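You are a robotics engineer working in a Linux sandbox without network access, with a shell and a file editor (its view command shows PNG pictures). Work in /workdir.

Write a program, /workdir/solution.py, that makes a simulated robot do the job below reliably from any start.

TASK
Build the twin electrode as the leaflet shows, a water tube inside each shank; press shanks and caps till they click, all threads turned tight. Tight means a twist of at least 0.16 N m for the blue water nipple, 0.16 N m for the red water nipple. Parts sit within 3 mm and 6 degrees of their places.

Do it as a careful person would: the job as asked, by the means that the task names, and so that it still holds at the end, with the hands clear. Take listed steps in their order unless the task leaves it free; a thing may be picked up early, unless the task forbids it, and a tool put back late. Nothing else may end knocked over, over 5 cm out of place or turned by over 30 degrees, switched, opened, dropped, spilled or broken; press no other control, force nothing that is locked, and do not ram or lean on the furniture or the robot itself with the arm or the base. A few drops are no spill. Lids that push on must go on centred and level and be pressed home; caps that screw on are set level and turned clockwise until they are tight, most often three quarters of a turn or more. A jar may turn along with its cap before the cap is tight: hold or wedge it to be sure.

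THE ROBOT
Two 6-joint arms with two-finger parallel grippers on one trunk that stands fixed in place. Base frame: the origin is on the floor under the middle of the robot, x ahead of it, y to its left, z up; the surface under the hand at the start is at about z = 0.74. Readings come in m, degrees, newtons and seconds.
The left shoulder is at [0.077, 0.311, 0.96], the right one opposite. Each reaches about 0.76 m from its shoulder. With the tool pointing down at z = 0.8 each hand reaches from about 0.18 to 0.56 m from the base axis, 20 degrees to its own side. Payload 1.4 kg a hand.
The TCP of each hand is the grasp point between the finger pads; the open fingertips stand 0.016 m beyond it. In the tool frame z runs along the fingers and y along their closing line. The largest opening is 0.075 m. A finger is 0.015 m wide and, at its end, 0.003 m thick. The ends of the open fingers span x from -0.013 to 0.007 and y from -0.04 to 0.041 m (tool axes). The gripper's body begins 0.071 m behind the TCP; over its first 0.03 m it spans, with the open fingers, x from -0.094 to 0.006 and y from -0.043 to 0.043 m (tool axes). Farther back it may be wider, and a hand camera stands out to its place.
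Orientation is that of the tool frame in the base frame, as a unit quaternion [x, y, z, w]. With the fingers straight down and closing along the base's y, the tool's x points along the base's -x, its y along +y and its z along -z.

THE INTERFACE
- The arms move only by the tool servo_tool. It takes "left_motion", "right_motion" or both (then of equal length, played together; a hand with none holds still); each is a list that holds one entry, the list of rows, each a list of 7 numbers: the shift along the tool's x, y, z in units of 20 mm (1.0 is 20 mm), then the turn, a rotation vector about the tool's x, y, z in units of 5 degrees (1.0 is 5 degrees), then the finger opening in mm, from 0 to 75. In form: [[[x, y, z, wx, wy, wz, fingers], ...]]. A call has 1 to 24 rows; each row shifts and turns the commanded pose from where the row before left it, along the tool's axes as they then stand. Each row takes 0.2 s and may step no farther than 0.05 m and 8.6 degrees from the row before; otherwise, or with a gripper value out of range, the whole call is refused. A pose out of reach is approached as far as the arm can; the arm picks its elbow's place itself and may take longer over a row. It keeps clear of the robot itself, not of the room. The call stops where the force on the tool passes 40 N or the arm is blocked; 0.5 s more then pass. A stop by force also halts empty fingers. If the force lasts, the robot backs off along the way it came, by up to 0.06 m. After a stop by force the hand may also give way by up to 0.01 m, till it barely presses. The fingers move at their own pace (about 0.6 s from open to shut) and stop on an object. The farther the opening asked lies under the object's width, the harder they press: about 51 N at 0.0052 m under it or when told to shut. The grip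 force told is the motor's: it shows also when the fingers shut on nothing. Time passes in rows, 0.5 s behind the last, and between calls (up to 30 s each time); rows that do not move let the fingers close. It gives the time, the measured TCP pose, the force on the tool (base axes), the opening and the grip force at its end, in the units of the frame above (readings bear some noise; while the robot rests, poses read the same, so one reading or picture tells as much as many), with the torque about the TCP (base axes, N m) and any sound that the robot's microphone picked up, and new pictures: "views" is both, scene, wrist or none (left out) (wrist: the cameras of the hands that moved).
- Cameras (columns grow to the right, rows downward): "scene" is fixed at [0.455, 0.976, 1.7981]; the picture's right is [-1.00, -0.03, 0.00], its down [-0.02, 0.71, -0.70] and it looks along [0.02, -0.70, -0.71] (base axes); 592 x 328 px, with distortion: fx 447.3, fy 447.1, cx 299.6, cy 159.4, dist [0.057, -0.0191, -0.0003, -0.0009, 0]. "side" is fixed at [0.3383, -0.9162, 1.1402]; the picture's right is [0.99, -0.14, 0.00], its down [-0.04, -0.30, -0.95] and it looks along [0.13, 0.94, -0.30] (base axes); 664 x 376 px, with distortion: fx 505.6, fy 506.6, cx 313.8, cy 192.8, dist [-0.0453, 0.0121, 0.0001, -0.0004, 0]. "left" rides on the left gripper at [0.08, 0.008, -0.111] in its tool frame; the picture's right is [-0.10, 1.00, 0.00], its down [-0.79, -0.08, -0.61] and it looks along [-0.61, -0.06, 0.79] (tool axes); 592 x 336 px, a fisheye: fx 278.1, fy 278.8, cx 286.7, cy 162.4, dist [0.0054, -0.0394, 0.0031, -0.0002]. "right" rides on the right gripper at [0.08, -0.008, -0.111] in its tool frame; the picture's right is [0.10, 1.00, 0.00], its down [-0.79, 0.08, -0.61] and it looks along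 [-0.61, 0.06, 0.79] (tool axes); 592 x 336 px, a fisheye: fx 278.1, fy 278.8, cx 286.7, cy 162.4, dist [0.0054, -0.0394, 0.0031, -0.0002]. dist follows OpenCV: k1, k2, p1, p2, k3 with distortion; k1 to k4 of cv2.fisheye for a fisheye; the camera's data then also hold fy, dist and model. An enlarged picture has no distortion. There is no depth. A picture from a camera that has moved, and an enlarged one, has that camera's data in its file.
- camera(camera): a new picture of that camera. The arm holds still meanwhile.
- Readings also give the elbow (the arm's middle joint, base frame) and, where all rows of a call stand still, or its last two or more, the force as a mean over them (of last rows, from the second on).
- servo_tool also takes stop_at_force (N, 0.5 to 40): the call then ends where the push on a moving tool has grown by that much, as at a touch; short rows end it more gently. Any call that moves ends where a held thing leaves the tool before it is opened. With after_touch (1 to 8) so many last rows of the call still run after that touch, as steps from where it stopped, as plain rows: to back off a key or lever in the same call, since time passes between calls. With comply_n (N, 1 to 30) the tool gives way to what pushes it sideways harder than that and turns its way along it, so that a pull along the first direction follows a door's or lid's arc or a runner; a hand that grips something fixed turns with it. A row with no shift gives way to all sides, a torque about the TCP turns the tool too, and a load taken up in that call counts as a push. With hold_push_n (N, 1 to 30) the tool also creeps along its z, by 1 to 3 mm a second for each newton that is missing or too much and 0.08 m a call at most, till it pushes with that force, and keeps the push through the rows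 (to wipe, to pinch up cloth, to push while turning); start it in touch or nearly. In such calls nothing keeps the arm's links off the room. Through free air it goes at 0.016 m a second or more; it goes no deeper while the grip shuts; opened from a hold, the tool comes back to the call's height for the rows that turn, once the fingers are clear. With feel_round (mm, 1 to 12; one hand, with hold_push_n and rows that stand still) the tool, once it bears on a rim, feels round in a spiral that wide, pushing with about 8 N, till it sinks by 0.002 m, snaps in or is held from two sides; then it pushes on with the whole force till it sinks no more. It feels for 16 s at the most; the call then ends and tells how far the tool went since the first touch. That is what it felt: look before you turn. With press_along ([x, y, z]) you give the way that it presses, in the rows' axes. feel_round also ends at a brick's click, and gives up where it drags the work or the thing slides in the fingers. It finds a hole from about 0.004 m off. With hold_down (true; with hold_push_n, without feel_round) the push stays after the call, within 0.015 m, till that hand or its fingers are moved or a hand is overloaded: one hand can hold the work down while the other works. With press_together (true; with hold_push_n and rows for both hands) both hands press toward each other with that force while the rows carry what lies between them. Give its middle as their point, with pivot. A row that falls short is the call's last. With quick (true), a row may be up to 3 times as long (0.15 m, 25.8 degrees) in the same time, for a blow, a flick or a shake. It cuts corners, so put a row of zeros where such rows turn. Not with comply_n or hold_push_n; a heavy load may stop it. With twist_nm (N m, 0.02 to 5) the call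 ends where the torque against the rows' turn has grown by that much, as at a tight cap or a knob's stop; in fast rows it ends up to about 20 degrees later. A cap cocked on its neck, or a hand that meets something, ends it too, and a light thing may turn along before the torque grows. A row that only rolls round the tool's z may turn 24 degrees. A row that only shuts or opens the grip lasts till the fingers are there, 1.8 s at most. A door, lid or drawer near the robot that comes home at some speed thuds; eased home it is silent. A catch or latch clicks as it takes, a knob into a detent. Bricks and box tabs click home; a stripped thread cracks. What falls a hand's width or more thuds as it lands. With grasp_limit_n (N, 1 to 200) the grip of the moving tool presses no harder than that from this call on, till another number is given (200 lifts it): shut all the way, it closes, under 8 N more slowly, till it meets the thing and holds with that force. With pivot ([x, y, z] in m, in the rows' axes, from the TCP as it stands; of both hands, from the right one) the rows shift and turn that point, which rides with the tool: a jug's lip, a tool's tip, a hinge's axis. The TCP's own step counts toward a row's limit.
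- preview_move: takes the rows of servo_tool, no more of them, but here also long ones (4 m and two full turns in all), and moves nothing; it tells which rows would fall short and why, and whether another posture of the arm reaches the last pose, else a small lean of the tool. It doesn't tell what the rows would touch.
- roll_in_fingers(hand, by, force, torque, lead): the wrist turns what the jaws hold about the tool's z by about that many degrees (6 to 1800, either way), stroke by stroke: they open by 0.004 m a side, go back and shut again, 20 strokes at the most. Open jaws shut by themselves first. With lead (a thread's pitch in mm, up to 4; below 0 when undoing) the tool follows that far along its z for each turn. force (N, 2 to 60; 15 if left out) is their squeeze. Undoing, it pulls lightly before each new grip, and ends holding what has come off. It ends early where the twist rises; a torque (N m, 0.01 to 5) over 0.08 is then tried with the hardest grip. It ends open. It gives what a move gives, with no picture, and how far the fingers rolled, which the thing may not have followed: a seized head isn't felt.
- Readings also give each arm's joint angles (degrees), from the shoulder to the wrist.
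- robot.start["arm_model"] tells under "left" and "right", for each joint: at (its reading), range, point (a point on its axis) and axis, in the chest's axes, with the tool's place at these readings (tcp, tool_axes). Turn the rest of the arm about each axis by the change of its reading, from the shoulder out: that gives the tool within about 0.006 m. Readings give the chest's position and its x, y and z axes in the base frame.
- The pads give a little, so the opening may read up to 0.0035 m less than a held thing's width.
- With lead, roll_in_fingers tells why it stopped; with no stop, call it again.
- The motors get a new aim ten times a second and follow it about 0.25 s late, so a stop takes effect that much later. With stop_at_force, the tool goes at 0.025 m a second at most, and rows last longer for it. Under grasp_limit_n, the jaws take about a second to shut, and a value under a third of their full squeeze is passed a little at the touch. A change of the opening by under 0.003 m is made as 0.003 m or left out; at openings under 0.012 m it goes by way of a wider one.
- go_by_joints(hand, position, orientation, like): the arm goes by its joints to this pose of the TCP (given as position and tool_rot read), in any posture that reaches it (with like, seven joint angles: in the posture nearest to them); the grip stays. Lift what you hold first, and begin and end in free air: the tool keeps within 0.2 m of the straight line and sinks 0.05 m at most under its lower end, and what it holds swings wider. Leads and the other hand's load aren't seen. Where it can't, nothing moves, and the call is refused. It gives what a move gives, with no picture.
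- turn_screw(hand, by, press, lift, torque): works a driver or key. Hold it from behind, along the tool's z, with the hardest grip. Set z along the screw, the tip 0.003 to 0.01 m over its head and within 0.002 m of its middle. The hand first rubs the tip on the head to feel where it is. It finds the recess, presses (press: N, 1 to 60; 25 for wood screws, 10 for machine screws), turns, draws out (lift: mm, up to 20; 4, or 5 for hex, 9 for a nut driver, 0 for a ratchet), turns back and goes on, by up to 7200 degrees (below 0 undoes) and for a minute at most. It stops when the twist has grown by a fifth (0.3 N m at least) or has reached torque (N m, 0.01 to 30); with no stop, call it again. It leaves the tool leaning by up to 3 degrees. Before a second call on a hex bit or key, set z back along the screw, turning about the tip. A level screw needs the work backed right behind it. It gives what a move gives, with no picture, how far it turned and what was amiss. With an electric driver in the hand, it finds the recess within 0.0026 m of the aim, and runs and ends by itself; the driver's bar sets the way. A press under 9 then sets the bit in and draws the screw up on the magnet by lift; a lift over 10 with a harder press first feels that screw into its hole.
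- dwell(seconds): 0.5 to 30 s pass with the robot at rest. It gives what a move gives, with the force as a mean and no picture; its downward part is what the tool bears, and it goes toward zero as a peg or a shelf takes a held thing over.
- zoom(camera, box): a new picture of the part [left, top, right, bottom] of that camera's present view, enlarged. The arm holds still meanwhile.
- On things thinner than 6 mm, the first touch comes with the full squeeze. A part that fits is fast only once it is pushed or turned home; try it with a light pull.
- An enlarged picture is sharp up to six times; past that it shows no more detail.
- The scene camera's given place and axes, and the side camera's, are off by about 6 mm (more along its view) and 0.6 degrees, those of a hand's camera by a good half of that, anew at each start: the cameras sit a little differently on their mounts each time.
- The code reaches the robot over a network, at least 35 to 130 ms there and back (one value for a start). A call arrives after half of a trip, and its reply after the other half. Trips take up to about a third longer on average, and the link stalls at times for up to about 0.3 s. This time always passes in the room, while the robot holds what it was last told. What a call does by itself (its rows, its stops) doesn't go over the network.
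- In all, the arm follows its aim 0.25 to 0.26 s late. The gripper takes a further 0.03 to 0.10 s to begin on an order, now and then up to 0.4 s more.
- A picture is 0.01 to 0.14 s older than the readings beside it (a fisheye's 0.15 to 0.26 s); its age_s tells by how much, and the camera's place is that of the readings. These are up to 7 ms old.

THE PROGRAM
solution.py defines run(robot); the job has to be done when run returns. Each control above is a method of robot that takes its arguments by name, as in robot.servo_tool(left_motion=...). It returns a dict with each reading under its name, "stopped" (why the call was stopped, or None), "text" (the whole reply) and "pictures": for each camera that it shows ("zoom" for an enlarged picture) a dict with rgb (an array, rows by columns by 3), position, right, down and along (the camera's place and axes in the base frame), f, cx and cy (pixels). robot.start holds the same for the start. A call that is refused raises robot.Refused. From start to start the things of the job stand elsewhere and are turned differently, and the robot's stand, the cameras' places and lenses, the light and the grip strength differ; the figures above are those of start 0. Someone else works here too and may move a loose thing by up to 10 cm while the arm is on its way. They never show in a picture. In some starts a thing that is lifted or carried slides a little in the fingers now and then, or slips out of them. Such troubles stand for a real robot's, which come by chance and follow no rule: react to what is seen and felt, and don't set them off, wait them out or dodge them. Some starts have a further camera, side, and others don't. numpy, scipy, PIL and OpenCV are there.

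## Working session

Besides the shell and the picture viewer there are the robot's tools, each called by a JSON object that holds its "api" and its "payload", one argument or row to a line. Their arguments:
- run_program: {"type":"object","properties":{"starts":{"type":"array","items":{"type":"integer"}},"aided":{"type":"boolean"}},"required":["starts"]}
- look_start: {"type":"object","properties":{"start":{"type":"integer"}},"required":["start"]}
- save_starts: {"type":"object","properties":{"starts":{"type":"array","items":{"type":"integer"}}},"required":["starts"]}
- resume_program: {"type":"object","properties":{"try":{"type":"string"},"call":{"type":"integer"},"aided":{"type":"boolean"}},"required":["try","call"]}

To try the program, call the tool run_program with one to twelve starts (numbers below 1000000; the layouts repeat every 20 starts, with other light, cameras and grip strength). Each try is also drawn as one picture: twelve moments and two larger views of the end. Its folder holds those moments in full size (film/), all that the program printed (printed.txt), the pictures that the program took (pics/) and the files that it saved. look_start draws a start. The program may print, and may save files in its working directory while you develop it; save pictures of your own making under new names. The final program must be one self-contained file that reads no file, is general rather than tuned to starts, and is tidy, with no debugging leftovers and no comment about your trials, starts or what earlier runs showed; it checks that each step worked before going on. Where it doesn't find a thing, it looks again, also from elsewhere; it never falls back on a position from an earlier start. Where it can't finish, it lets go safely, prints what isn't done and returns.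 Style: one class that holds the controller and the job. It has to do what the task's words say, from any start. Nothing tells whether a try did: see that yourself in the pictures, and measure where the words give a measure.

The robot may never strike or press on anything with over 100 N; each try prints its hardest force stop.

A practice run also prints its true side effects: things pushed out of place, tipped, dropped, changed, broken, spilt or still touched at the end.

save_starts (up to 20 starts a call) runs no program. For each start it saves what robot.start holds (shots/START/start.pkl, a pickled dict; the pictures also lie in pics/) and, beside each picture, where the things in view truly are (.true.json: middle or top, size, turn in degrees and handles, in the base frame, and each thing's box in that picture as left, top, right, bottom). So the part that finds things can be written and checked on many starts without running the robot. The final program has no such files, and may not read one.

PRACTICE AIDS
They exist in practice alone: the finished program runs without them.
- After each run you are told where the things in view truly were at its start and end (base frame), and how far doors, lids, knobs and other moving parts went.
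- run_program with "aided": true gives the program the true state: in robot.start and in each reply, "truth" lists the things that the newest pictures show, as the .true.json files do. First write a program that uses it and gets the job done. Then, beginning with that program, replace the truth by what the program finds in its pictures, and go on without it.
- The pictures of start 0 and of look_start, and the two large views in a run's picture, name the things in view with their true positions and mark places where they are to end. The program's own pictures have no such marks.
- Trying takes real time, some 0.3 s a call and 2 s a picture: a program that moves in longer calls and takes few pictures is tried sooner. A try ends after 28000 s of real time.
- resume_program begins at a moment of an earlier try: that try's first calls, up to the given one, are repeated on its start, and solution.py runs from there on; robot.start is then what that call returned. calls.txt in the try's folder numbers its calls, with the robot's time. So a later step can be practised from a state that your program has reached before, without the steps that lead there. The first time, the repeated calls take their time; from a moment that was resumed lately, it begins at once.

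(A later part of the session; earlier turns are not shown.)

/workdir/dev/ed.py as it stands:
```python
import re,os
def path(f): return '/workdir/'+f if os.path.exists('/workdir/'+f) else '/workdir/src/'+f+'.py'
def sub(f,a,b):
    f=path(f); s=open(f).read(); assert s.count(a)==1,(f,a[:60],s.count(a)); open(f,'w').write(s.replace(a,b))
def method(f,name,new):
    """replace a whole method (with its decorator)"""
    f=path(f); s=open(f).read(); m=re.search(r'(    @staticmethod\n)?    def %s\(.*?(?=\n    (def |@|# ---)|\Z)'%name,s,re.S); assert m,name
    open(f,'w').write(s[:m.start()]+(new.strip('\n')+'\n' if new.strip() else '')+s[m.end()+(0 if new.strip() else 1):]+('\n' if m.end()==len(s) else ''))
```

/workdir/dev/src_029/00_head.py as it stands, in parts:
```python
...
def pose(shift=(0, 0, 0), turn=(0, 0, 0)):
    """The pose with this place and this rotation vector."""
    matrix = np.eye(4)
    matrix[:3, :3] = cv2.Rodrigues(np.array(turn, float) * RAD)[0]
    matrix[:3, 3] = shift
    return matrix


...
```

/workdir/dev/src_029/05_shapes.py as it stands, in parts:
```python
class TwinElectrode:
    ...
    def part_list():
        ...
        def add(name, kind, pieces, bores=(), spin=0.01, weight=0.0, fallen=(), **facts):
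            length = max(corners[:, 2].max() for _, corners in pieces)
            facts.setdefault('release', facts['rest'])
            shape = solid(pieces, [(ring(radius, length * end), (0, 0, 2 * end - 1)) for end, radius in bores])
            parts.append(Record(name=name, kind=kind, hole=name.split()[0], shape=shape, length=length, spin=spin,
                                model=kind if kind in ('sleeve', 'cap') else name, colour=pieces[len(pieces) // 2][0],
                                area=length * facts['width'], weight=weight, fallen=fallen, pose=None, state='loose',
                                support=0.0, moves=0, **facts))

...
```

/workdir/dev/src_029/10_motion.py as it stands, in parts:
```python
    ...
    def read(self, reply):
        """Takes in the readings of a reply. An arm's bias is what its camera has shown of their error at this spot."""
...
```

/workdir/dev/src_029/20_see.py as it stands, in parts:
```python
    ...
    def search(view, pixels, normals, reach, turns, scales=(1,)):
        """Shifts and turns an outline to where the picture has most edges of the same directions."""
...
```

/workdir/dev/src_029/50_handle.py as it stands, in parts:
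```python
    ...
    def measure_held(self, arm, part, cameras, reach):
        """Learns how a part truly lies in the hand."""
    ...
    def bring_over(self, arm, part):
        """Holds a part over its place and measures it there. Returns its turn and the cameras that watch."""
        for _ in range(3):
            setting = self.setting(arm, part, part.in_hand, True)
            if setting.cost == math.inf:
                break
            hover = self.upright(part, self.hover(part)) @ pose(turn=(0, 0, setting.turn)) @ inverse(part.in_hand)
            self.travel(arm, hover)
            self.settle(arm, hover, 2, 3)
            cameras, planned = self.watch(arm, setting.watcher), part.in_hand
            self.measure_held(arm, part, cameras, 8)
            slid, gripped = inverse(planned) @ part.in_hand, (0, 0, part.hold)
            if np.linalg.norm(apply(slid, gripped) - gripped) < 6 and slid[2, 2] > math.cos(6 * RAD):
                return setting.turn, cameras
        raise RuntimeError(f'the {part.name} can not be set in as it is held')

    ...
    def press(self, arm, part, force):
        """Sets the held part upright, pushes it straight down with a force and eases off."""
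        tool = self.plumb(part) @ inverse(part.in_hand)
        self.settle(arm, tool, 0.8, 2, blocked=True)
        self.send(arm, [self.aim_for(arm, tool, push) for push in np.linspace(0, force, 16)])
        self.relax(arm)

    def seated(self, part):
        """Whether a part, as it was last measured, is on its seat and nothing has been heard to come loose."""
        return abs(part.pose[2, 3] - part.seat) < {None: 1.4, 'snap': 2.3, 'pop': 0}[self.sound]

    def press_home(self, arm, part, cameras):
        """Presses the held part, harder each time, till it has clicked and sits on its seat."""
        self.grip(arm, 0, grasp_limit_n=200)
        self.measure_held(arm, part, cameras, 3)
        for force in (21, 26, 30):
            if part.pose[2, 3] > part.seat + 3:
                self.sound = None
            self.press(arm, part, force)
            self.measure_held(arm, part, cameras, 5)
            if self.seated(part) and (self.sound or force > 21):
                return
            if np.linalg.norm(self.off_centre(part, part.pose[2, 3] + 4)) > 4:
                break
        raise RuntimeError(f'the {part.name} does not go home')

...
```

```bash
cd /workdir; cat src/40_plan.py; cat dev/debug.py; cat dev/tail_run.py; ls dev runs | head -150
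```

```text
    # ------------------------------------------------------------------ choosing grips

    def upright(self, part, height):
        """A part's pose over its hole, with its lower end at a height."""
        return self.holder.pose @ pose((0, HOLES[part.hole], height))

    @staticmethod
    def hover(part):
        """The height from which a part is lowered into its place."""
        return max(part.gates[0], HOLDER_TOP) + 20

    def strain(self, arm, *tools):
        """A cost that rises as the joints near their ends at any of some poses, or of some arrays of poses."""
        slack = np.min([self.slack(arm, tool) for tool in tools], axis=0)
        return np.where(slack > 2, 20 / (np.abs(slack) + 1), np.inf)

    def crowding(self, room, tool, opening, least=1):
        """A cost that rises as the open hand, coming along its axis to a pose, nears an obstacle."""
        gap = self.clearance(room, tool, opening)
        if gap > least:
            gap = min(gap + 2, *(self.clearance(room, tool @ pose((0, 0, -back)), opening) for back in (18, APPROACH)))
        return 8 / gap if gap > 1 else 16 - 8 * gap if gap > least else math.inf

    def holds_from(self, arm, part, tools, costs, tilts):
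        """The holds within reach among tool poses whose TCP is on a part's axis, drawn back to clear the table."""
        rise = tools[:, 2]
        lowest = rise[:, 3] + 16 * rise[:, 2] - 6 * np.abs(rise[:, 0]) - (part.width / 2 + 5) * np.abs(rise[:, 1])
        depths = np.maximum(part.depth, (1.2 - lowest) / np.maximum(-rise[:, 2], 0.1))
        tools = tools.copy()
        tools[:, :3, 3] -= depths[:, None] * tools[:, :3, 2]
        costs = (costs + 0.3 * (depths - part.depth) + 5 * np.abs(rise[:, 1])
                 + self.strain(arm, tools, tools @ pose((0, 0, -APPROACH)), pose((0, 0, 15)) @ tools))
        usable = (costs < np.inf) & (depths < 15.5) & (rise[:, 2] < -0.5)
        return [Record(arm=arm, tool=tools[k], cost=costs[k], tilt=tilts[k], depth=depths[k])
                for k in np.flatnonzero(usable)]

    def square_holds(self, arm, part, place):
        """The holds that shut squarely on a part at a pose."""
        tilts = np.tile(TILTS, 24)
        tools = place @ pose((0, 0, part.hold)) @ euler('ZY', range(0, 360, 15), 180 - np.array(TILTS))
        tools = tools @ pose((PAD, 0, 0))
        return self.holds_from(arm, part, tools, ((tilts - 18) / 50) ** 2, tilts)

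    def rough_holds(self, arm, part):
        """The holds that are good enough to shift a part; the fingers may turn it as they shut."""
        axis, holds = part.pose[:3, 2], []
        turns = euler('ZYZ', bearing(axis) + np.arange(0, 360, 12), 180 - np.r_[-24, -12, 0, 10, 18:55:3],
                      (0, -15, 15, -30, 30, -45, 45, -65, 65, -90, 90))
        skews = np.arcsin(np.minimum(1, np.abs(turns[:, :3, 1] @ axis))) / RAD
        most = 25 if abs(axis[2]) > 0.9 else 60 if part.length > 60 else 90
        ends = {part.length - 16: 1.5, 10: 1.5, part.length - 3: 4} if part.kind == 'shank' else {}
        for height, cost in {part.hold: 0, **ends}.items():
            costs = np.where(skews <= most, np.minimum(skews / 15, 4), np.inf) + cost
            holds += self.holds_from(arm, part, pose(apply(part.pose, (0, 0, height))) @ turns, costs, skews)
        return holds

    def best_hold(self, part, place, holds):
        """The cheapest of some holds once the surroundings are counted in, with the opening that suits them."""
        rooms = {name: self.obstacles(arm, [part]) for name, arm in self.arms.items()}
        best = Record(total=math.inf)
        for hold in sorted(holds, key=lambda hold: hold.cost):
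            if hold.cost + 2.5 > best.total:
                break
            if self.clearance(rooms[hold.arm.name], hold.tool, part.width + 6) < 1:
                continue
            skin = apply(inverse(hold.tool) @ place, part.shape.skin)
            for opening in np.minimum(part.width + np.array([6, 11, 18, 30, 45]), 75):
                play = min(self.distance(self.hand_shape(opening), skin + (0, 0, back)) for back in (0, 10))
                if play > 2:
                    total = hold.cost + 12 / min(play, 9) + self.crowding(rooms[hold.arm.name], hold.tool, opening)
                    if total < best.total:
                        best, hold.total, hold.opening = hold, total, opening
                    if total == math.inf or play > 8:
                        break
        return best

    def watching(self, arm, part, tools, moments):
        """The best tool pose for the other hand's camera, with its cost.

        It keeps clear of an arm at some tool poses and sees a part's foot at moments, which are (tool, part) poses.
        """
        other, held = self.other(arm), moments[0][0]
        room, things = self.obstacles(other, [part]), [thing for thing in self.things() if thing is not part]
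        room.balls = np.vstack([self.arm_balls(arm, self.angles_for(arm, tool)) for tool in (held, *tools)])
        feet = [self.upright(part, max(place[2, 3], HOLDER_TOP + 5)) for _, place in moments]
        target = np.mean([apply(foot, (0, 0, 8)) for foot in feet], axis=0)
        first, options = unit(target - self.camera_pose(arm.name, held)[:3, 3]), []
        distances = 220, 270, 330, 400, 480, 570
        for turn, dip, distance in itertools.product(range(-105, 106, 15), (48, 61, 74), distances):
            tool = self.viewpoint(other, target, self.outward(other, target) + turn, dip, distance, 20)
            eye = self.camera_pose(other.name, tool)[:3, 3]
            aside = abs(unit((target - eye)[:2]) @ unit(held[:2, 1]))
            cost = distance / 150 + 3 * (unit(target - eye) @ first) ** 2 + 8 * (1 - aside) ** 2
            options.append((cost + self.strain(other, tool), tool, eye))
        best, rim = Record(cost=22.0, tool=None), turned((-4, 14), (4, 14), (12, 14), (22, 14), sides=8)
        for cost, tool, eye in sorted(options, key=lambda option: option[0]):
            for (held, _), foot in zip(moments, feet):
                if cost < best.cost:
                    hand = Record(shape=self.hand_shape(part.width), pose=held)
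                    balls = self.arm_balls(arm, self.angles_for(arm, held))[:6]
                    cost += 14 / len(feet) * (1 - self.in_sight(eye, apply(foot, rim), [hand], balls, things).mean())
            if cost < best.cost and self.clearance(room, tool, 75, arm=other) > 25:
                best = Record(cost=cost, tool=tool)
        return best

    def masked(self, arm, part, tool, place):
        """How much of a held part other things hide from the camera of the hand that holds it."""
        points = apply(place, part.shape.skin)
        things = [thing for thing in self.things() if thing is not part]
        seen = self.in_sight(self.camera_pose(arm.name, tool)[:3, 3], points, [], np.zeros((0, 4)), things)
        return 1 - seen[points[:, 2] > HOLDER_TOP].mean()

    def setting(self, arm, part, in_hand, watched=False):
        """The best way to set in a part that is held like this: its cost, the part's turn and the watcher's pose."""
        room, turns = self.obstacles(arm, [part]), np.arange(0, 360, 10)
        heights = self.hover(part), *np.add(part.gates, 3), part.seat if 'cap' in part.kind else part.release
        spins = euler('ZY', turns, [0])
        tools = np.array([self.upright(part, height) @ spins @ inverse(in_hand) for height in heights])
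        costs, best = self.strain(arm, *tools, tools[-1] @ pose((0, 0, -APPROACH))), Record(cost=math.inf)
        for k in np.argsort(costs):
            if costs[k] + 0.5 >= best.cost:
                break
            cost = costs[k] + max(self.crowding(room, tool, part.width + 10, 1 - 4 * watched) for tool in tools[:, k])
            if cost < best.cost:
                moments = [(tool, tool @ in_hand) for tool in tools[1:-1, k]]
                cost += 5 * self.masked(arm, part, *moments[-1]) if watched else 0
                watcher = self.watching(arm, part, tools[:, k], moments) if watched else Record(cost=0.0, tool=None)
                if cost + max(watcher.cost - 2.5, 0) < best.cost:
                    best = Record(cost=cost + max(watcher.cost - 2.5, 0), turn=turns[k], watcher=watcher)
        return best

    def useful_holds(self, part, place, known):
        """The holds of a part at a pose with which it can also be set in; known keeps the costs of setting in."""
        holds = [hold for arm in self.arms.values() for hold in self.square_holds(arm, part, place)]
        for hold in holds:
            key = hold.arm.name, hold.tilt, round(hold.depth / 2)
            if key not in known:
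                known[key] = self.setting(hold.arm, part, inverse(hold.tool) @ place).cost
            hold.cost += known[key]
        return [hold for hold in holds if hold.cost < math.inf]

    def free_spots(self, part):
        """Places before the holder where a part can lie in any direction, each with a cost."""
        room = self.obstacles(self.arms['left'], [part])
        spots = apply(self.holder.pose, list(itertools.product(range(-240, -79, 32), range(-360, 361, 40), [0])))
        gaps = [np.linalg.norm(spot[:2] - room.points[:, :2], axis=1).min() - part.length / 2 for spot in spots]
        return [(spot, 20 / (gap - 15)) for spot, gap in zip(spots, gaps) if gap > 20 and spot[0] > 220]

    @staticmethod
    def squared(tool, part):
        """How a part lies in the hand once the fingers have shut on it at a pose, centred it and turned it square."""
        held = inverse(tool) @ part.pose
        axis = held[:3, 2]
        point = apply(held, (0, 0, np.clip(-held[:3, 3] @ axis, 0, part.length)))
        if abs(axis[1]) > 0.8 and part.length < 60:
            point, goal = apply(held, part.shape.centre), np.array([0, np.sign(axis[1]), 0])
        else:
            goal = unit(axis * (1, 0, 1))
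        return about(point, (0, -point[1], 0), unit(np.cross(axis, goal)) * math.acos(min(axis @ goal, 1)) / RAD) @ held

    def ways_to_lay(self, part, in_hand):
        """Tool poses that bring a held part down over the origin, each with a cost and the tilt that the part takes."""
        tools = [leaning((0, 0, 0), 0, tilt) for tilt in range(-30, 51, 2)]
        for rest in {tilt for tilt in part.tilts + part.fallen if tilt in (0, 90, 93)}:
            options = []
            for tool in tools:
                place = tool @ in_hand
                miss = abs(math.acos(np.clip(place[2, 2], -1, 1)) / RAD - rest)
                lowest = apply(place, part.shape.skin)[:, 2].min()
                drop = max(0, lowest + 1 - apply(tool, self.hand_shape(part.width + 14).skin)[:, 2].min())
                cost = miss / 8 + drop / 2 + (tool[0, 2] - 0.2) ** 2 + 3 * (rest not in part.tilts[:1])
                if miss < (45 if rest else 15):
                    options.append((cost, pose((*-apply(place, part.shape.centre)[:2], drop - lowest)) @ tool, rest))
            yield from sorted(options, key=lambda option: option[0])[:1]

    def better_place(self, arm, part, in_hand, known):
        """The tool pose at which to lay down a held part so that it can then be taken and set in, or None."""
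        options, spots = [], self.free_spots(part)
        for (cost, laid, tilt), (spot, crowded), turn in itertools.product(self.ways_to_lay(part, in_hand), spots,
                                                                           range(-180, 180, 30)):
            tool = pose(spot, (0, 0, turn)) @ laid
            cost += crowded + np.linalg.norm(spot - part.pose[:3, 3]) / 250
            cost += self.strain(arm, tool, tool @ pose((0, 0, -APPROACH)))
            if cost < math.inf:
                place = self.resting_pose(part, spot, bearing((tool @ in_hand)[:3, 2]), tilt)
                onward = min((option.cost for option in self.useful_holds(part, place, known)), default=20)
                options.append((cost + onward, tool, place))
        room, best, found = self.obstacles(arm, [part]), math.inf, None
        for cost, tool, place in sorted(options, key=lambda option: option[0])[:150]:
            cost += self.crowding(room, tool, part.width + 16) if cost + 3 < best else math.inf
            if cost + 2 < best:
                onward = self.best_hold(part, place, self.useful_holds(part, place, known))
                cost += min(onward.total - onward.cost, 10) if onward.total < math.inf else 10
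                best, found = (cost, tool) if cost < best else (best, found)
        return found

    def plan(self, part):
        """How to take a part: a hold, which is direct if the part can go straight in with it."""
        hold = self.best_hold(part, part.pose, self.useful_holds(part, part.pose, {}))
        hold.direct = True
        if hold.total > 14 and (part.tilts or hold.total == math.inf):
            holds = [hold for arm in self.arms.values() for hold in self.rough_holds(arm, part)]
            rough = self.best_hold(part, part.pose, holds)
            if rough.total < hold.total - 4 - 6 * part.moves:
                hold, rough.direct = rough, False
        return hold

    @staticmethod
    def awkwardness(room, part, place):
        """A cost that rises where a part lies far from both shoulders or close to something."""
        point = apply(place, (0, 0, part.hold))
        reach = min(np.linalg.norm((point - shoulder)[:2]) for shoulder in SHOULDERS.values())
        gap = np.linalg.norm((room.points - point)[:, :2], axis=1).min() - part.width / 2
        return max(0, reach - 620) / 2 + 300 / (max(gap, 0) + 12)

    def shifts(self, part):
        """The pushes that better a part's place: where the fingertips start, their way, the new pose and a cost."""
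        room, centre = self.obstacles(self.arms['left'], [part]), apply(part.pose, part.shape.centre)
        least = min(self.gap(room, part.shape, pose((0, 0, 3)) @ part.pose), 2) - 2
        heights = (part.length / 2,) + (6, part.length - 6) * int(part.length > 30)
        for height, direction in itertools.product(heights, ring(1, 0, sides=24)):
            point, way = apply(part.pose, (0, 0, height)), 45 * direction
            skin = apply(part.pose, part.shape.skin) - point
            lead = -(skin @ direction)[np.abs(np.cross(skin, direction)[:, 2]) < 8].min()
            turn = np.cross(point - centre, way)[2] / ((part.length / 3.5) ** 2 + (point - centre) @ (point - centre))
            midway, place = (about(point, share * way, (0, 0, share * turn / RAD)) @ part.pose for share in (0.3, 1))
            cost = self.awkwardness(room, part, place) - self.awkwardness(room, part, part.pose)
            free = min(self.gap(room, part.shape, pose((0, 0, 3)) @ at) for at in (midway, place)) > least
            if lead < 24 and cost < -1.5 and free:
                yield (point - (lead + 13) * direction) * (1, 1, 0), way + 8 * direction, place, cost

    def best_push(self, part):
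        """The best stroke of the shut fingers that shifts a part to where it is easier to grip.

        The fingers should neither push with their slanted edge nor hang over the part.
        """
        turns = euler('ZYZ', range(0, 360, 12), 180 - np.array([-24, 0, 20, 35, 44, 50, 54, 58]), range(-75, 76, 25))
        turns[:, :3, 3] = turns[:, :3, 2] * (-11, -11, -16) + np.outer(np.abs(turns[:, 2, :2]) @ (6, 3), (0, 0, 1))
        options, levels = [], (3, 6, 9, 14.5)
        for (start, way, place, cost), level, arm in itertools.product(self.shifts(part), levels, self.arms.values()):
            tools, slants = pose(start + (0, 0, level)) @ turns, np.minimum(unit(way) @ turns[:, :3, (0, 2)], 0)
            costs = cost + level / 4 + 12 * (slants ** 2).sum(axis=1)
            costs += self.strain(arm, tools, pose(STEP_UP) @ tools @ pose((0, 0, -APPROACH)), pose(way) @ tools)
            options += [Record(arm=arm, tool=pose(STEP_UP) @ tools[k], cost=costs[k], way=way, place=place, opening=0.0)
                        for k in np.flatnonzero((costs < math.inf) & (level < part.width - 5))]
        rooms = {name: (self.obstacles(arm), self.obstacles(arm, [part])) for name, arm in self.arms.items()}
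        best = Record(total=math.inf)
        for push in sorted(options, key=lambda push: push.cost)[:40000]:
            if push.cost + 1.5 > best.total:
                break
            (before, after), low = rooms[push.arm.name], pose(-STEP_UP) @ push.tool
            gap = self.clearance(before, low, 0)
            if gap > 2 and push.cost + 10 / gap < best.total and self.crowding(before, push.tool, 0) < 2:
                gap = min(gap, *(self.clearance(after, pose(share * push.way) @ low, 0) for share in (0.3, 0.6, 1)))
                push.total = push.cost + 10 / gap if gap > 2 else math.inf
                best = min(best, push, key=lambda push: push.total)
        if best.total == math.inf:
            raise RuntimeError(f'the {part.name} can be neither gripped nor pushed where it lies')
        return best
import pickle, time, traceback, os
np.set_printoptions(precision=1, suppress=True, linewidth=200)
def r1(x,n=1): return np.round(np.asarray(x,float),n).tolist()
def extra(rep): return [l for l in rep['text'].split('\n') if not l.startswith(('stops so far','left_','right_','chest','time','left joints','right joints'))]
class Spy:
    def __init__(s,robot,dbg): s._r=robot; s._d=dbg; s.start=robot.start; s.Refused=robot.Refused; s.n=0
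    def __getattr__(s,name):
        f=getattr(s._r,name)
        def call(**k):
            r=f(**k); s.n+=1; d=s._d
            if r.get('truth'): d.take_truth(r['truth'])
            d.calls.append((s.n,name,k,{a:b for a,b in r.items() if a not in('pictures','truth')}))
            if name!='zoom' and extra(r): d.note('  <',' | '.join(extra(r))[:200])
            return r
        return call
class Debug(TwinElectrode):
    def __init__(s,robot,saved=None):
        s.calls=[]; s.metas=[]; s.true={}; s.notes=[]; s.t0=time.time(); s.c0=time.process_time(); s.marks={}
        if saved:
            s.robot=Spy(robot,s); z=pickle.load(open(f'/workdir/runs/{saved[0]}/mark_{saved[1]}.pkl','rb')); s.robot.n=z.pop('n'); s.__dict__.update(z); s.hand_shapes={}
            s.holder.shape=s.holder_shape(); return
        super().__init__(Spy(robot,s))
        s.take_truth(robot.start.get('truth',[]))
    def mark(s,label):
        for c in s.cameras.values(): c.lens={**c.lens,'rgb':np.zeros((*c.lens['rgb'].shape[:2],0))}
        z={k:v for k,v in s.__dict__.items() if k not in('robot','calls','metas','notes','t0','c0','marks','hand_shapes','survey')}; z['n']=s.robot.n
        s.reply={k:v for k,v in s.reply.items() if k!='pictures'}; z['reply']=s.reply
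        pickle.dump(z,open(f'mark_{s.robot.n}.pkl','wb'))
    def take_truth(s,things):
        if isinstance(things,dict): things=things.get('things',[])
        for t in things:
            c=np.array(t['centre'])*1000-TABLE; L=t['size'][2]*1000
            T=pose(c,(0,0,t['yaw']))@pose(turn=(0,t.get('tilt',0),0))@pose((0,0,-L/2)); name=t['name']
            if name in('spatter sleeve','welding cap'):
                name="shank's "+name.replace('spatter ',''); ks=[k for k in s.true if k.endswith(name)]; d=[np.linalg.norm(s.true[k].c-c) for k in ks]
                if len(ks)<2 and (not ks or d[0]>20): name=('long ','short ')[len(ks)]+name
                else:
                    held=[a.load.name for a in s.arms.values() if a.load and a.load.name in ks] if hasattr(s,'arms') else []
                    name=ks[int(np.argmin(d))] if min(d)<20 or not held else held[0]
            s.true[name]=Record(pose=T,c=c,raw=t,n=s.robot.n if hasattr(s,'robot') else 0)
    def say(s,*a): print('[%d t%.0f]'%(s.robot.n,s.reply['time']),*a,flush=True); s.note(*a)
    def note(s,*a): s.notes.append('[%d t%.0f] '%(s.robot.n,s.reply['time'])+' '.join(str(x) for x in a))
    def view_of(s,name,picture):
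        v=super().view_of(name,picture); v.n=s.robot.n
        v.meta=dict(n=v.n,camera=name,f=v.f,centre=v.centre,pose=v.pose,angles=v.angles,given=s.given_pose(picture),tag=getattr(s,'tag',''),
            hands=[(s.arms[h].width,k.pose) for h,k in zip(HANDS,v.hands)],balls=v.balls,holder=s.holder.pose,
            parts={p.name:(p.state,p.pose) for p in s.parts},blocks=[b.pose for b in s.blocks],leaflet=s.leaflet.pose,true={k:(t.pose,t.n) for k,t in s.true.items()})
        s.metas.append(v.meta); return v
    def refine(s,loose,views,things,*a,**k):
        r=super().refine(loose,views,things,*a,**k)
        for v in views:
            if hasattr(v,'meta') and things[0].pose is not None: v.meta['fit']=(v.pose,{t.name:t.pose for t in things if hasattr(t,'name')})
        return r
    def frame(s):
        """truth -> robot frame, from the holder"""
        return getattr(s,'truth_frame',np.eye(4))
    def use_truth(s):
        ks=[k for k in s.true if k.endswith('block')]
        for b,k in zip(s.blocks,ks): b.pose=s.frame()@pose(s.true[k].c*(1,1,0),(0,0,s.true[k].raw['yaw']))
        for p in s.parts:
            if p.name in s.true and p.state=='loose': p.pose=s.frame()@s.true[p.name].pose
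    def where(s,p,T=None):
        """a part's place over its hole"""
        T=inverse(s.upright(p,0))@(p.pose if T is None else T); return '%s lean %s'%(r1(T[:3,3]),r1(T[:2,2]/RAD))
    def truly(s,p):
        t=s.true[p.name]; c=apply(inverse(s.upright(p,0))@s.frame(),t.c)-(0,0,p.length/2); return 'true %s tilt %s'%(r1(c,0),t.raw.get('tilt',0))
    def state(s):
        return dict(holder=s.holder.pose,offsets={h:a.offsets for h,a in s.arms.items()},errors={n:c.error for n,c in s.cameras.items()},mounts={n:c.mount for n,c in s.cameras.items()},
                    sightings=s.sightings,parts={p.name:(p.state,p.pose) for p in s.parts},blocks=[b.pose for b in s.blocks])
    def dump(s):
        pickle.dump(dict(calls=s.calls,metas=s.metas,state=s.state(),true={k:t.pose for k,t in s.true.items()}),open('log.pkl','wb')); open('notes.txt','w').write('\n'.join(s.notes)+'\n')
        print('real %.0f s, cpu %.0f s, sim %.0f s, calls %d, pics %d'%(time.time()-s.t0,time.process_time()-s.c0,s.reply['time'],s.robot.n,len(s.metas)))
SAVED=None
def run(robot):
    d=Test(robot,SAVED)
    try: d.main()
    except Exception: print(traceback.format_exc()[-700:]); d.note(traceback.format_exc())
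    d.dump()
_print=print
class Verbose(Debug):
    def search_fingers(s,a,p,v):
        s.note('  SEARCH'); super().search_fingers(a,p,v)
    def shove(s,p,u):
        s.note('  SHOVE',u.arm.name,r1(u.total),r1(u.way,0),r1(apply(u.tool,(0,0,16))),r1(u.tool[:3,2],2)); s.taking=True
        try: super().shove(p,u)
        finally: s.taking=False
    def measure(s,p,cams,*k):
        w=s.where(p); ok=super().measure(p,cams,*k); b=s.base_of(p); a=s.arms.get(cams[0].camera); sh=s.last_shares
        s.note('  m',w[:w.index('lean')],'->',s.where(p),'base '+s.where(b) if b and b.kind=='tube' else '',r1(sh*100,0),s.truly(p) if p.name in s.true and s.true[p.name].n>=s.robot.n-1 else '','b',r1(a.bias,0) if a else ''); return ok
    def best_fit(s,*a):
        s.last_shares=super().best_fit(*a); return s.last_shares
    def watching(s,*a):
        r=super().watching(*a); s.last_watch=r.cost; return r
    def regrip(s,p):
        a,c=super().regrip(p); s.note('  regrip',a.name,'width',r1(a.width),'watcher',r1(s.last_watch),c); return a,c
    def travel(s,a,T):
        super().travel(a,T); e=inverse(a.aim)@a.reading
        if np.linalg.norm(e[:3,3])>12 or np.linalg.norm(turn_of(e))>2.5: s.note('  AIM OFF',a.name,r1(e[:3,3]),r1(turn_of(e)))
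    def refresh(s):
        for p,q in zip(s.parts,s.part_list()):
            for k,v in q.__dict__.items():
                if k not in ('pose','state','support','name','hole','tilts','fallen','moves') or not hasattr(p,k): setattr(p,k,v)
    def close_on(s,a,p,f):
        super().close_on(a,p,f); s.note('  closed',a.name,'width',r1(a.width),'in hand',r1(p.in_hand[:3,3]),r1(p.in_hand[:3,2],2))
    def take(s,p,h):
        s.taking=True
        try: super().take(p,h)
        finally: s.taking=False
    def fit_resting(s,p,v,*r):
        sh=super().fit_resting(p,v,*r)
        if getattr(s,'taking',0): s.note('  last look',r1(sh,2),r1(p.moved))
        return sh
    def identify(s,p,v):
        r=super().identify(p,v); s.note('  identify',v[0].camera,r1(r,2),r1(apply(p.pose,p.shape.centre),0),r1(p.pose[:3,2],2)); return r
    def plan(s,p):
        h=super().plan(p); s.note('  plan',*((h.arm.name,'tilt',r1(h.tilt,0),'open',h.opening,'total',r1(h.total),'direct' if h.direct else 'ROUGH') if h.total<math.inf else ('NONE',))); return h
    def setting(s,a,p,ih,watched=False):
        r=super().setting(a,p,ih,watched)
        if watched and r.cost<math.inf: s.note('  setting',r1(r.cost),'watcher',r1(r.watcher.cost))
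        return r
    def press(s,a,p,f):
        r=super().press(a,p,f); s.note('  press',f,s.sound,'tilt',r1(math.acos(-a.pose[2,2])/RAD,0)); return r
    def stroke(s,a,p,t,f,*k):
        r=super().stroke(a,p,t,f,*k); s.note('  stroke',len(t),f,r1(r,2)); return r
    def survey(s):
        super().survey(); s.note('SURVEY',len(s.sightings),[len(s.cameras[h].tcps) for h in HANDS],'leaflet',s.leaflet.pose is not None,r1([t.support for t in s.blocks+s.parts]))
        G=[(s.true[p.name].c,apply(p.pose,p.shape.centre)) for p in s.parts if p.name in s.true and p.pose is not None and p.kind not in('sleeve','cap')]
        if len(G)>2:
            G=np.array(G); x=least_squares(lambda x:(apply(pose((x[0],x[1],0),(0,0,x[2])),G[:,0])-G[:,1])[:,:2].ravel(),np.zeros(3),loss='cauchy').x; s.truth_frame=pose((x[0],x[1],0),(0,0,x[2]))
    def advance(s,p):
        s.note('STEP',p.name,p.state); s.mark(p.name+' '+p.state); super().advance(p)
    def recover(s,p,again):
        s.note('RECOVER',p.name,p.state,again); super().recover(p,again); s.note('  recovered',p.state)
    def mount(s,p):
        if p.state!='home': super().mount(p)
    def build(s):
        global print
        print=lambda *a,**k:(_print('[%d]'%s.robot.n,*a,**k),s.note('PRINT',*a))
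        try: super().build()
        finally: print=_print
class Test(Verbose):
    def main(s):
        if SAVED: s.resume()
        else: s.build()
    def resume(s):
        s.refresh(); s.survey=lambda:None; s.build()
dev:
bad.pkl
base_exp.py
build.py
cal1.py
cal2.py
cal3.py
cal3f.py
cal_0.pkl
cal_1.pkl
cal_12.pkl
cal_9.pkl
calls.py
col.pkl
col.py
common.py
crop.py
data.py
debug.py
det.py
drift.py
e.py
ed.py
epi.py
epi2.py
fing.pkl
fing.py
fric.py
fric2.py
gauge.py
gauge2.pkl
gauge2.py
hand.py
hgeo.py
hgeo2.py
hgeo3.py
hm.py
hm2.py
holder0.py
holders.pkl
idn.py
kin0.py
lay.py
lay2.py
ll.py
m.py
n.sh
off.py
pgeo.py
plot.py
push.py
pv.py
recal.pkl
recal.py
recal2.pkl
sag.py
sag2.py
sag3.py
sgeo.py
sheet.py
sheet_scene0.png
sheet_scene1.png
sheet_side0.png
sheet_side1.png
show.py
show2.py
sol_029.py
src_028
src_029
src_pre029
sv.py
sv2.py
sv3.py
t.png
t1.py
t2.png
t3.py
t4.py
t5.py
t6.py
t7.py
t8.py
t9.py
tail_data.py
tail_fine.py
tail_run.py
tail_x.py
tile.py
top.py
tr.py
tw.py
verr.pkl
vis1.py
yaw.py
yaw2.py

runs:
002_start0
003_start0
004_start0
005_start0
005_start1
005_start12
005_start9
006_start0
007_start0
007_start2
008_start21
008_start24
008_start25
008_start26
008_start29
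008_start30
008_start33
008_start34
008_start35
008_start38
009_start0
009_start21
010_start0
010_start21
010_start47
011_start0
012_start0
013_start0
014_start0
015_start0
016_start0
017_start0
018_start0
019_start0
020_start0
021_start0
022_start34
023_start0
023_start3
023_start4
023_start5
024_start40
024_start42
024_start43
024_start45
024_start46
024_start48
024_start49
024_start50
024_start52
024_start54
024_start59
024_start67
```

```bash
cd /workdir; for r in 031_start120 031_start135 031_start131; do echo == $r; awk '/STEP.*welding cap/{f=1} f' runs/$r/notes.txt | grep -E "STEP|press|PRINT|snap|pop|regrip|  m " | tail -42 | cut -c1-170; done
```

```text
== 031_start120
[802 t1509] STEP long shank's welding cap loose
[814 t1536] STEP long shank's welding cap held
[822 t1556]   m [-0.6, -0.3, 155.3]  -> [-0.4, -0.9, 153.1] lean [-0.3, 0.4]  [95.0, 95.0] true [-2.0, -0.0, 153.0] tilt 1 b [-1.0, -0.0, -1.0]
[828 t1566]   m [0.6, 0.3, 139.6]  -> [0.5, 0.2, 139.7] lean [-0.3, -0.0]  [95.0, 95.0] true [-2.0, 1.0, 140.0] tilt 2 b [-1.0, 0.0, -1.0]
[833 t1574]   m [0.3, -0.1, 134.5]  -> [0.1, -0.3, 134.4] lean [-0.6, 0.5]  [100.0, 100.0] true [-2.0, 1.0, 135.0] tilt 1 b [-0.0, 0.0, -1.0]
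[838 t1581]   m [0.0, 0.0, 134.0]  -> [0.1, -0.3, 134.2] lean [-0.3, -0.2]  [100.0, 95.0] true [-2.0, 1.0, 135.0] tilt 1 b [-0.0, 0.0, -1.0]
[838 t1581] STEP long shank's welding cap set
[849 t1606]   regrip left width 15.3 watcher 8.8 ['left', 'right']
[852 t1607]   m [-0.1, -0.0, 133.8]  -> [0.1, 0.1, 134.3] lean [1.0, -1.5]  [98.0, 100.0] true [-2.0, 1.0, 134.0] tilt 2 b [-1.0, -1.0, -1.0]
[854 t1611]   < heard: snap
[855 t1618]   press 21 snap tilt 27.0
[857 t1618]   m [0.0, -0.4, 126.7]  -> [-0.0, -0.2, 126.3] lean [2.1, -1.1]  [100.0, 93.0] true [-2.0, 1.0, 127.0] tilt 1 b [-0.0, -0.0, -0.0]
[861 t1623]   m [0.0, 0.0, 126.0]  -> [0.1, 0.0, 126.5] lean [0.4, -0.9]  [96.0, 94.0] true [-2.0, 1.0, 127.0] tilt 1 b [-0.0, -0.0, -0.0]
[861 t1623] STEP short shank's welding cap loose
[872 t1645] STEP short shank's welding cap held
[879 t1662]   m [-0.9, -1.4, 127.4]  -> [0.4, -1.8, 128.7] lean [0.9, -0.5]  [82.0, 100.0] true [-2.0, -1.0, 129.0] tilt 1 b [-1.0, -1.0, -3.0]
[885 t1674]   m [-1.6, -0.3, 114.2]  -> [-1.3, 0.0, 114.3] lean [0.4, 0.0]  [79.0, 100.0] true [-3.0, 1.0, 114.0] tilt 1 b [-1.0, -1.0, -3.0]
[888 t1678]   m [0.2, 0.2, 110.1]  -> [0.1, 0.1, 110.1] lean [-0.2, 0.1]  [79.0, 100.0] true [-2.0, 1.0, 110.0] tilt 1 b [-1.0, -2.0, -3.0]
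[894 t1688]   m [0.0, 0.0, 110.0]  -> [0.0, 0.1, 110.6] lean [-0.3, 1.2]  [78.0, 98.0] true [-2.0, 1.0, 111.0] tilt 2 b [-1.0, -2.0, -3.0]
[894 t1688] STEP short shank's welding cap set
[905 t1716]   regrip right width 15.6 watcher 9.2 ['right', 'left']
[908 t1717]   m [-0.1, 0.1, 110.2]  -> [0.0, -0.3, 110.3] lean [-0.0, 0.7]  [100.0, 100.0] true [-2.0, 1.0, 110.0] tilt 1 b [-1.0, 0.0, -1.0]
[910 t1721]   < heard: snap
[911 t1728]   press 21 snap tilt 26.0
[913 t1728]   m [0.3, -0.2, 102.7]  -> [-0.4, -0.0, 102.2] lean [2.7, 0.8]  [100.0, 100.0] true [-2.0, 1.0, 103.0] tilt 0 b [-0.0, -0.0, -0.0]
[917 t1733]   m [0.0, 0.0, 102.0]  -> [-0.1, -0.0, 102.3] lean [1.1, 0.6]  [95.0, 97.0] true [-2.0, 1.0, 103.0] tilt 0 b [-0.0, -0.0, -0.0]
[919 t1741] PRINT The twin electrode is built.
== 031_start135
[820 t1548] STEP long shank's welding cap loose
[835 t1581] STEP long shank's welding cap held
[841 t1593]   m [-3.8, 2.2, 153.6]  -> [-1.8, -1.5, 153.6] lean [0.8, 0.6]  [96.0, 96.0] true [-1.0, -3.0, 154.0] tilt 2 b [-3.0, 2.0, -1.0]
[847 t1604]   m [0.5, -2.0, 139.3]  -> [-0.2, -0.4, 139.0] lean [1.0, 0.6]  [96.0, 100.0] true [-0.0, -1.0, 139.0] tilt 2 b [-3.0, -1.0, -1.0]
[850 t1608]   m [-0.1, 1.5, 135.0]  -> [-0.1, 1.1, 135.0] lean [1.2, -1.6]  [89.0, 99.0] true [-0.0, 0.0, 135.0] tilt 3 b [-3.0, 0.0, -1.0]
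[851 t1608]   < heard: pop
[852 t1612]   < heard: snap
[855 t1614]   m [0.0, 0.0, 134.0]  -> [-0.2, -0.4, 134.7] lean [1.1, -0.5]  [88.0, 97.0] true [-0.0, -1.0, 135.0] tilt 2 b [-3.0, 0.0, -1.0]
[855 t1614] STEP long shank's welding cap set
[868 t1644]   regrip left width 15.3 watcher 8.4 ['left', 'right']
[871 t1645]   m [0.3, 0.5, 134.8]  -> [0.4, 0.5, 134.4] lean [0.9, -0.7]  [100.0, 100.0] true [-0.0, -1.0, 134.0] tilt 2 b [-0.0, -3.0, -1.0]
[873 t1649]   < heard: snap
[874 t1656]   press 21 snap tilt 26.0
[876 t1656]   m [0.3, 0.2, 126.0]  -> [-0.2, 0.1, 126.0] lean [2.1, -0.5]  [100.0, 100.0] true [-0.0, -1.0, 126.0] tilt 1 b [0.0, -1.0, -1.0]
[880 t1661]   m [0.0, 0.0, 126.0]  -> [-0.1, 0.1, 126.0] lean [1.5, -0.5]  [100.0, 98.0] true [-0.0, -1.0, 126.0] tilt 1 b [0.0, -1.0, -1.0]
[880 t1661] STEP short shank's welding cap loose
[893 t1692] STEP short shank's welding cap held
[900 t1707]   m [-2.5, -0.9, 131.4]  -> [-2.1, -0.5, 130.7] lean [1.0, -0.3]  [97.0, 96.0] true [-2.0, -2.0, 131.0] tilt 1 b [-3.0, -0.0, -2.0]
[905 t1716]   m [-0.3, 0.1, 115.0]  -> [-0.3, -0.1, 115.0] lean [0.2, -0.5]  [97.0, 84.0] true [-1.0, -2.0, 115.0] tilt 1 b [-3.0, 0.0, -1.0]
[908 t1720]   m [0.4, 0.4, 110.3]  -> [0.3, 0.6, 110.2] lean [-0.0, -1.0]  [97.0, 84.0] true [-0.0, -1.0, 110.0] tilt 1 b [-3.0, 0.0, -1.0]
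[913 t1727]   m [0.0, 0.0, 110.0]  -> [-0.0, 0.0, 110.1] lean [1.4, -0.1]  [93.0, 98.0] true [-0.0, -1.0, 110.0] tilt 1 b [-3.0, 0.0, -1.0]
[913 t1727] STEP short shank's welding cap set
[924 t1750]   regrip left width 15.7 watcher 8.8 ['left', 'right']
[927 t1752]   m [-0.5, 0.2, 109.8]  -> [0.0, 0.2, 110.6] lean [0.7, -1.1]  [98.0, 100.0] true [-0.0, -1.0, 110.0] tilt 1 b [-1.0, -1.0, -2.0]
[929 t1756]   < heard: snap
[930 t1763]   press 21 snap tilt 27.0
[932 t1763]   m [0.2, -0.2, 103.1]  -> [0.1, 0.3, 103.3] lean [-0.2, -0.9]  [100.0, 92.0] true [-0.0, -1.0, 103.0] tilt 1 b [-1.0, -2.0, -1.0]
[936 t1767]   m [0.0, -0.0, 102.0]  -> [0.3, 0.1, 103.2] lean [-0.7, -0.4]  [99.0, 99.0] true [-0.0, -1.0, 103.0] tilt 1 b [-1.0, -2.0, -1.0]
[938 t1776] PRINT The twin electrode is built.
== 031_start131
[837 t1565] STEP long shank's welding cap loose
[849 t1596] STEP long shank's welding cap held
[855 t1611]   m [-4.2, 0.4, 152.0]  -> [-5.0, 0.4, 154.9] lean [-0.4, -0.2]  [95.0, 92.0] true [-9.0, 2.0, 155.0] tilt 2 b [-3.0, 1.0, -1.0]
[858 t1616]   m [-1.1, -0.8, 139.2]  -> [-0.9, -1.1, 138.8] lean [-0.0, -0.6]  [92.0, 93.0] true [-5.0, 1.0, 139.0] tilt 2 b [-4.0, 0.0, -1.0]
[862 t1622]   m [-0.1, -0.7, 138.8]  -> [-0.3, 0.0, 138.9] lean [1.1, -2.5]  [97.0, 93.0] true [-4.0, 2.0, 139.0] tilt 3 b [-4.0, -0.0, -1.0]
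[865 t1627]   < heard: pop
[867 t1629]   m [-0.2, -0.2, 134.6]  -> [-0.1, 0.1, 134.5] lean [0.8, -2.3]  [87.0, 92.0] true [-4.0, 2.0, 135.0] tilt 1 b [-4.0, -0.0, -1.0]
[869 t1633]   < heard: snap
[872 t1636]   m [0.0, 0.0, 134.0]  -> [-0.0, 0.0, 134.6] lean [1.0, -1.4]  [83.0, 99.0] true [-4.0, 2.0, 135.0] tilt 1 b [-4.0, -0.0, -1.0]
[872 t1636] STEP long shank's welding cap set
[885 t1668]   regrip left width 15.4 watcher 8.4 ['left', 'right']
[888 t1668]   m [-0.8, -0.2, 134.6]  -> [0.1, 0.0, 133.5] lean [0.9, -2.8]  [95.0, 96.0] true [-4.0, 2.0, 133.0] tilt 4 b [-0.0, -1.0, -1.0]
[890 t1673]   < heard: snap
[891 t1680]   press 21 snap tilt 28.0
[893 t1680]   m [-0.7, -0.4, 126.0]  -> [-0.3, -0.2, 126.2] lean [1.2, -1.0]  [98.0, 100.0] true [-4.0, 2.0, 126.0] tilt 2 b [-1.0, -2.0, -1.0]
[897 t1686]   m [0.0, -0.0, 126.0]  -> [-0.0, -0.1, 126.2] lean [0.2, -1.2]  [99.0, 98.0] true [-4.0, 2.0, 126.0] tilt 2 b [-1.0, -2.0, -1.0]
[897 t1686] STEP short shank's welding cap loose
[910 t1716] STEP short shank's welding cap held
[917 t1734]   m [-0.9, -2.7, 128.8]  -> [0.7, -1.9, 130.3] lean [0.3, 0.4]  [100.0, 78.0] true [-3.0, 0.0, 130.0] tilt 1 b [-1.0, -3.0, -2.0]
[923 t1745]   m [-0.3, 1.7, 116.2]  -> [-0.4, 1.5, 116.3] lean [-0.1, 1.3]  [100.0, 75.0] true [-5.0, 4.0, 117.0] tilt 0 b [-2.0, -1.0, -2.0]
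[928 t1754]   m [0.0, -1.2, 115.7]  -> [0.2, -0.8, 115.7] lean [-0.3, -0.2]  [100.0, 77.0] true [-4.0, 1.0, 116.0] tilt 1 b [-1.0, -2.0, -2.0]
[933 t1762]   m [0.8, -0.1, 116.6]  -> [0.6, -0.5, 116.6] lean [0.0, -0.4]  [100.0, 79.0] true [-3.0, 2.0, 117.0] tilt 1 b [-1.0, -2.0, -2.0]
[940 t1774]   m [-0.0, -0.1, 109.8]  -> [0.1, -0.1, 109.9] lean [-0.3, -0.6]  [100.0, 76.0] true [-4.0, 2.0, 110.0] tilt 1 b [-1.0, -2.0, -2.0]
[945 t1783]   m [0.0, 0.0, 110.0]  -> [-0.1, -0.1, 110.5] lean [1.0, 0.1]  [91.0, 100.0] true [-4.0, 2.0, 111.0] tilt 1 b [-1.0, -2.0, -2.0]
[945 t1783] STEP short shank's welding cap set
[958 t1812]   regrip left width 15.7 watcher 8.5 ['left', 'right']
[961 t1813]   m [-0.5, 1.5, 110.9]  -> [0.0, 0.8, 111.0] lean [-0.5, -1.4]  [94.0, 100.0] true [-4.0, 2.0, 111.0] tilt 0 b [-2.0, -0.0, -2.0]
[965 t1826]   press 21 None tilt 38.0
[967 t1826]   m [-0.5, 0.0, 103.5]  -> [-0.4, -0.1, 102.0] lean [0.3, -0.4]  [87.0, 82.0] true [-5.0, 2.0, 104.0] tilt 4 b [-2.0, -0.0, -2.0]
[969 t1831]   < heard: snap | stopped in row 16 (left hand): the arm was blocked; the commanded pose is now the measured one
[970 t1836]   press 26 snap tilt 37.0
[972 t1836]   m [-0.1, 0.2, 101.8]  -> [-0.4, -0.2, 101.9] lean [0.6, -0.0]  [90.0, 78.0] true [-4.0, 2.0, 104.0] tilt 4 b [-2.0, -1.0, -2.0]
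[976 t1842]   m [0.0, 0.0, 102.0]  -> [0.3, -0.0, 103.3] lean [-3.1, 1.2]  [99.0, 96.0] true [-4.0, 2.0, 104.0] tilt 4 b [-2.0, -1.0, -2.0]
[979 t1853] PRINT The twin electrode is built.
```

```bash
cd /workdir; cat > dev/t1.py <<'E'
import glob,re
seat={'dust cap':66,'shank':38,'welding cap':None}
import collections
out=collections.defaultdict(list)
for f in sorted(glob.glob('/workdir/runs/0[23][0-9]_*/notes.txt')):
    run=f.split('/')[-2]
    if run<'027': continue
    L=open(f).read().split('\n'); name=None; last=None; pressed=0; seq=[]
    def flush():
        if name and seq: 
            k='dust' if 'dust' in name else 'cap' if 'cap' in name else 'shank'
            s=66 if k=='dust' else 38 if k=='shank' else 126 if 'long' in name else 102
            out[k].append((run,[(a,round(b-s,1),None if c is None else c-s) for a,b,c in seq]))
    for l in L:
        m=re.search(r'STEP (.*) (loose|held|set)',l)
        if m and m.group(1)!=name: flush(); name=m.group(1); seq=[]; pressed=0
        m=re.search(r'press (\d+) (\w+)',l)
        if m: pressed=m.group(1)+m.group(2)[0]
        m=re.search(r' m .*-> \[[^,]*, [^,]*, ([-\d.]+)\]',l)
        if m and pressed:
            t=re.search(r'true \[[^,]*, [^,]*, ([-\d.]+)\]',l)
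            seq.append((pressed,float(m.group(1)),float(t.group(1)) if t else None))
    flush()
for k,v in out.items():
    print(k,len(v))
    import numpy as np
    fin=np.array([s[-1][1] for r,s in v]); print(' final measured',np.percentile(fin,[0,5,25,50,75,90,95,100]))
    fi=np.array([s[0][1] for r,s in v]); print(' first measured',np.percentile(fi,[0,5,25,50,75,90,95,100]))
    tr=np.array([s[-1][2] for r,s in v if s[-1][2] is not None]); print(' true',collections.Counter(tr.tolist()))
    for r,s in v:
        if s[-1][1]>0.8 or len(s)>2: print('  ',r,s[:8])
E
python3 dev/t1.py | cut -c1-220
```

```text
dust 62
 final measured [0.  0.1 0.1 0.2 0.2 0.3 0.3 0.5]
 first measured [-4.0e-01  5.0e-03  2.0e-01  3.0e-01  3.0e-01  4.9e-01  5.0e-01  6.0e+00]
 true Counter({0.0: 62})
   027_start70 [('21N', 6.0, 6.0), ('26N', 4.8, 5.0), ('30s', 0.2, 0.0), ('30s', 0.1, 0.0)]
shank 62
 final measured [-0.4  0.   0.   0.   0.1  0.1  0.1  0.1]
 first measured [-0.2  0.   0.   0.1  0.1  0.1  0.1  0.2]
 true Counter({-1.0: 62})
   028_start109 [('21p', -0.1, -1.0), ('26p', -0.1, -1.0), ('30s', 0.1, -1.0), ('30s', 0.0, -1.0)]
   028_start110 [('21p', -0.2, -1.0), ('26p', -0.1, -1.0), ('30s', 0.1, -1.0), ('30s', 0.1, -1.0)]
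cap 61
 final measured [-0.2 -0.2  0.   0.1  0.1  0.2  0.5  1.3]
 first measured [-0.3 -0.2 -0.1  0.   0.1  0.2  0.2  1.3]
 true Counter({0.0: 56, 1.0: 4, 2.0: 1})
   031_start131 [('21N', 0.0, 2.0), ('26s', -0.1, 2.0), ('26s', 1.3, 2.0)]
   031_start135 [('21s', 1.3, 1.0), ('21s', 1.2, 1.0)]
```

```bash
cd /workdir/dev; cat > e.py <<'E'
from ed import *
sub('05_shapes',"support=0.0, moves=0, **facts))","support=0.0, moves=0, presses=0, **facts))")
method('50_handle','seated','''
    def seated(self, part):
        """Whether a part, as it was last measured, is on its seat and nothing has been heard to come loose.

        A part that has clicked and yields no further to repeated pressing is given more leeway.
        """
        leeway = 2.3 if part.presses > 3 and self.sound == 'snap' else 0.9 if part.presses else 1.4
        return self.sound != 'pop' and -2.3 < part.pose[2, 3] - part.seat < leeway
''')
sub('50_handle','''        for force in (21, 26, 30):
            if part.pose[2, 3] > part.seat + 3:
                self.sound = None
            self.press(arm, part, force)
            self.measure_held(arm, part, cameras, 5)
            if self.seated(part) and (self.sound or force > 21):
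''','''        for _ in range(3):
            if part.pose[2, 3] > part.seat + 3:
                self.sound = None
            self.press(arm, part, min(21 + 5 * part.presses, 30))
            part.presses += 1
            self.measure_held(arm, part, cameras, 5)
            if self.seated(part) and (self.sound or part.presses > 1):
''')
E
python3 e.py; cd ..; grep -l -E "left the tool|slipped|thud" runs/0[23][0-9]_*/notes.txt | wc -l; for f in $(grep -l -E "thud" runs/02[5-9]_*/notes.txt runs/03*/notes.txt); do echo $f; grep -E -B3 -A1 "thud" $f | cut -c1-190 | head -12; done | head -150
```

```text
28
runs/031_start120/notes.txt
[547 t1031]   closed left width 20.1 in hand [-37.5, -0.0, 39.2] [0.76, 0.0, -0.65]
[548 t1033] STEP long shank held
[548 t1033]   setting 8.9 watcher 7.0
[551 t1040]   < heard: thud | stopped in row 10 (left hand): the held thing left the tool; the commanded pose is now the measured one
[551 t1044] PRINT Trying again: the left arm was stopped: stopped in row 10 (left hand): the held thing left the tool; the commanded pose is now the measured one
```

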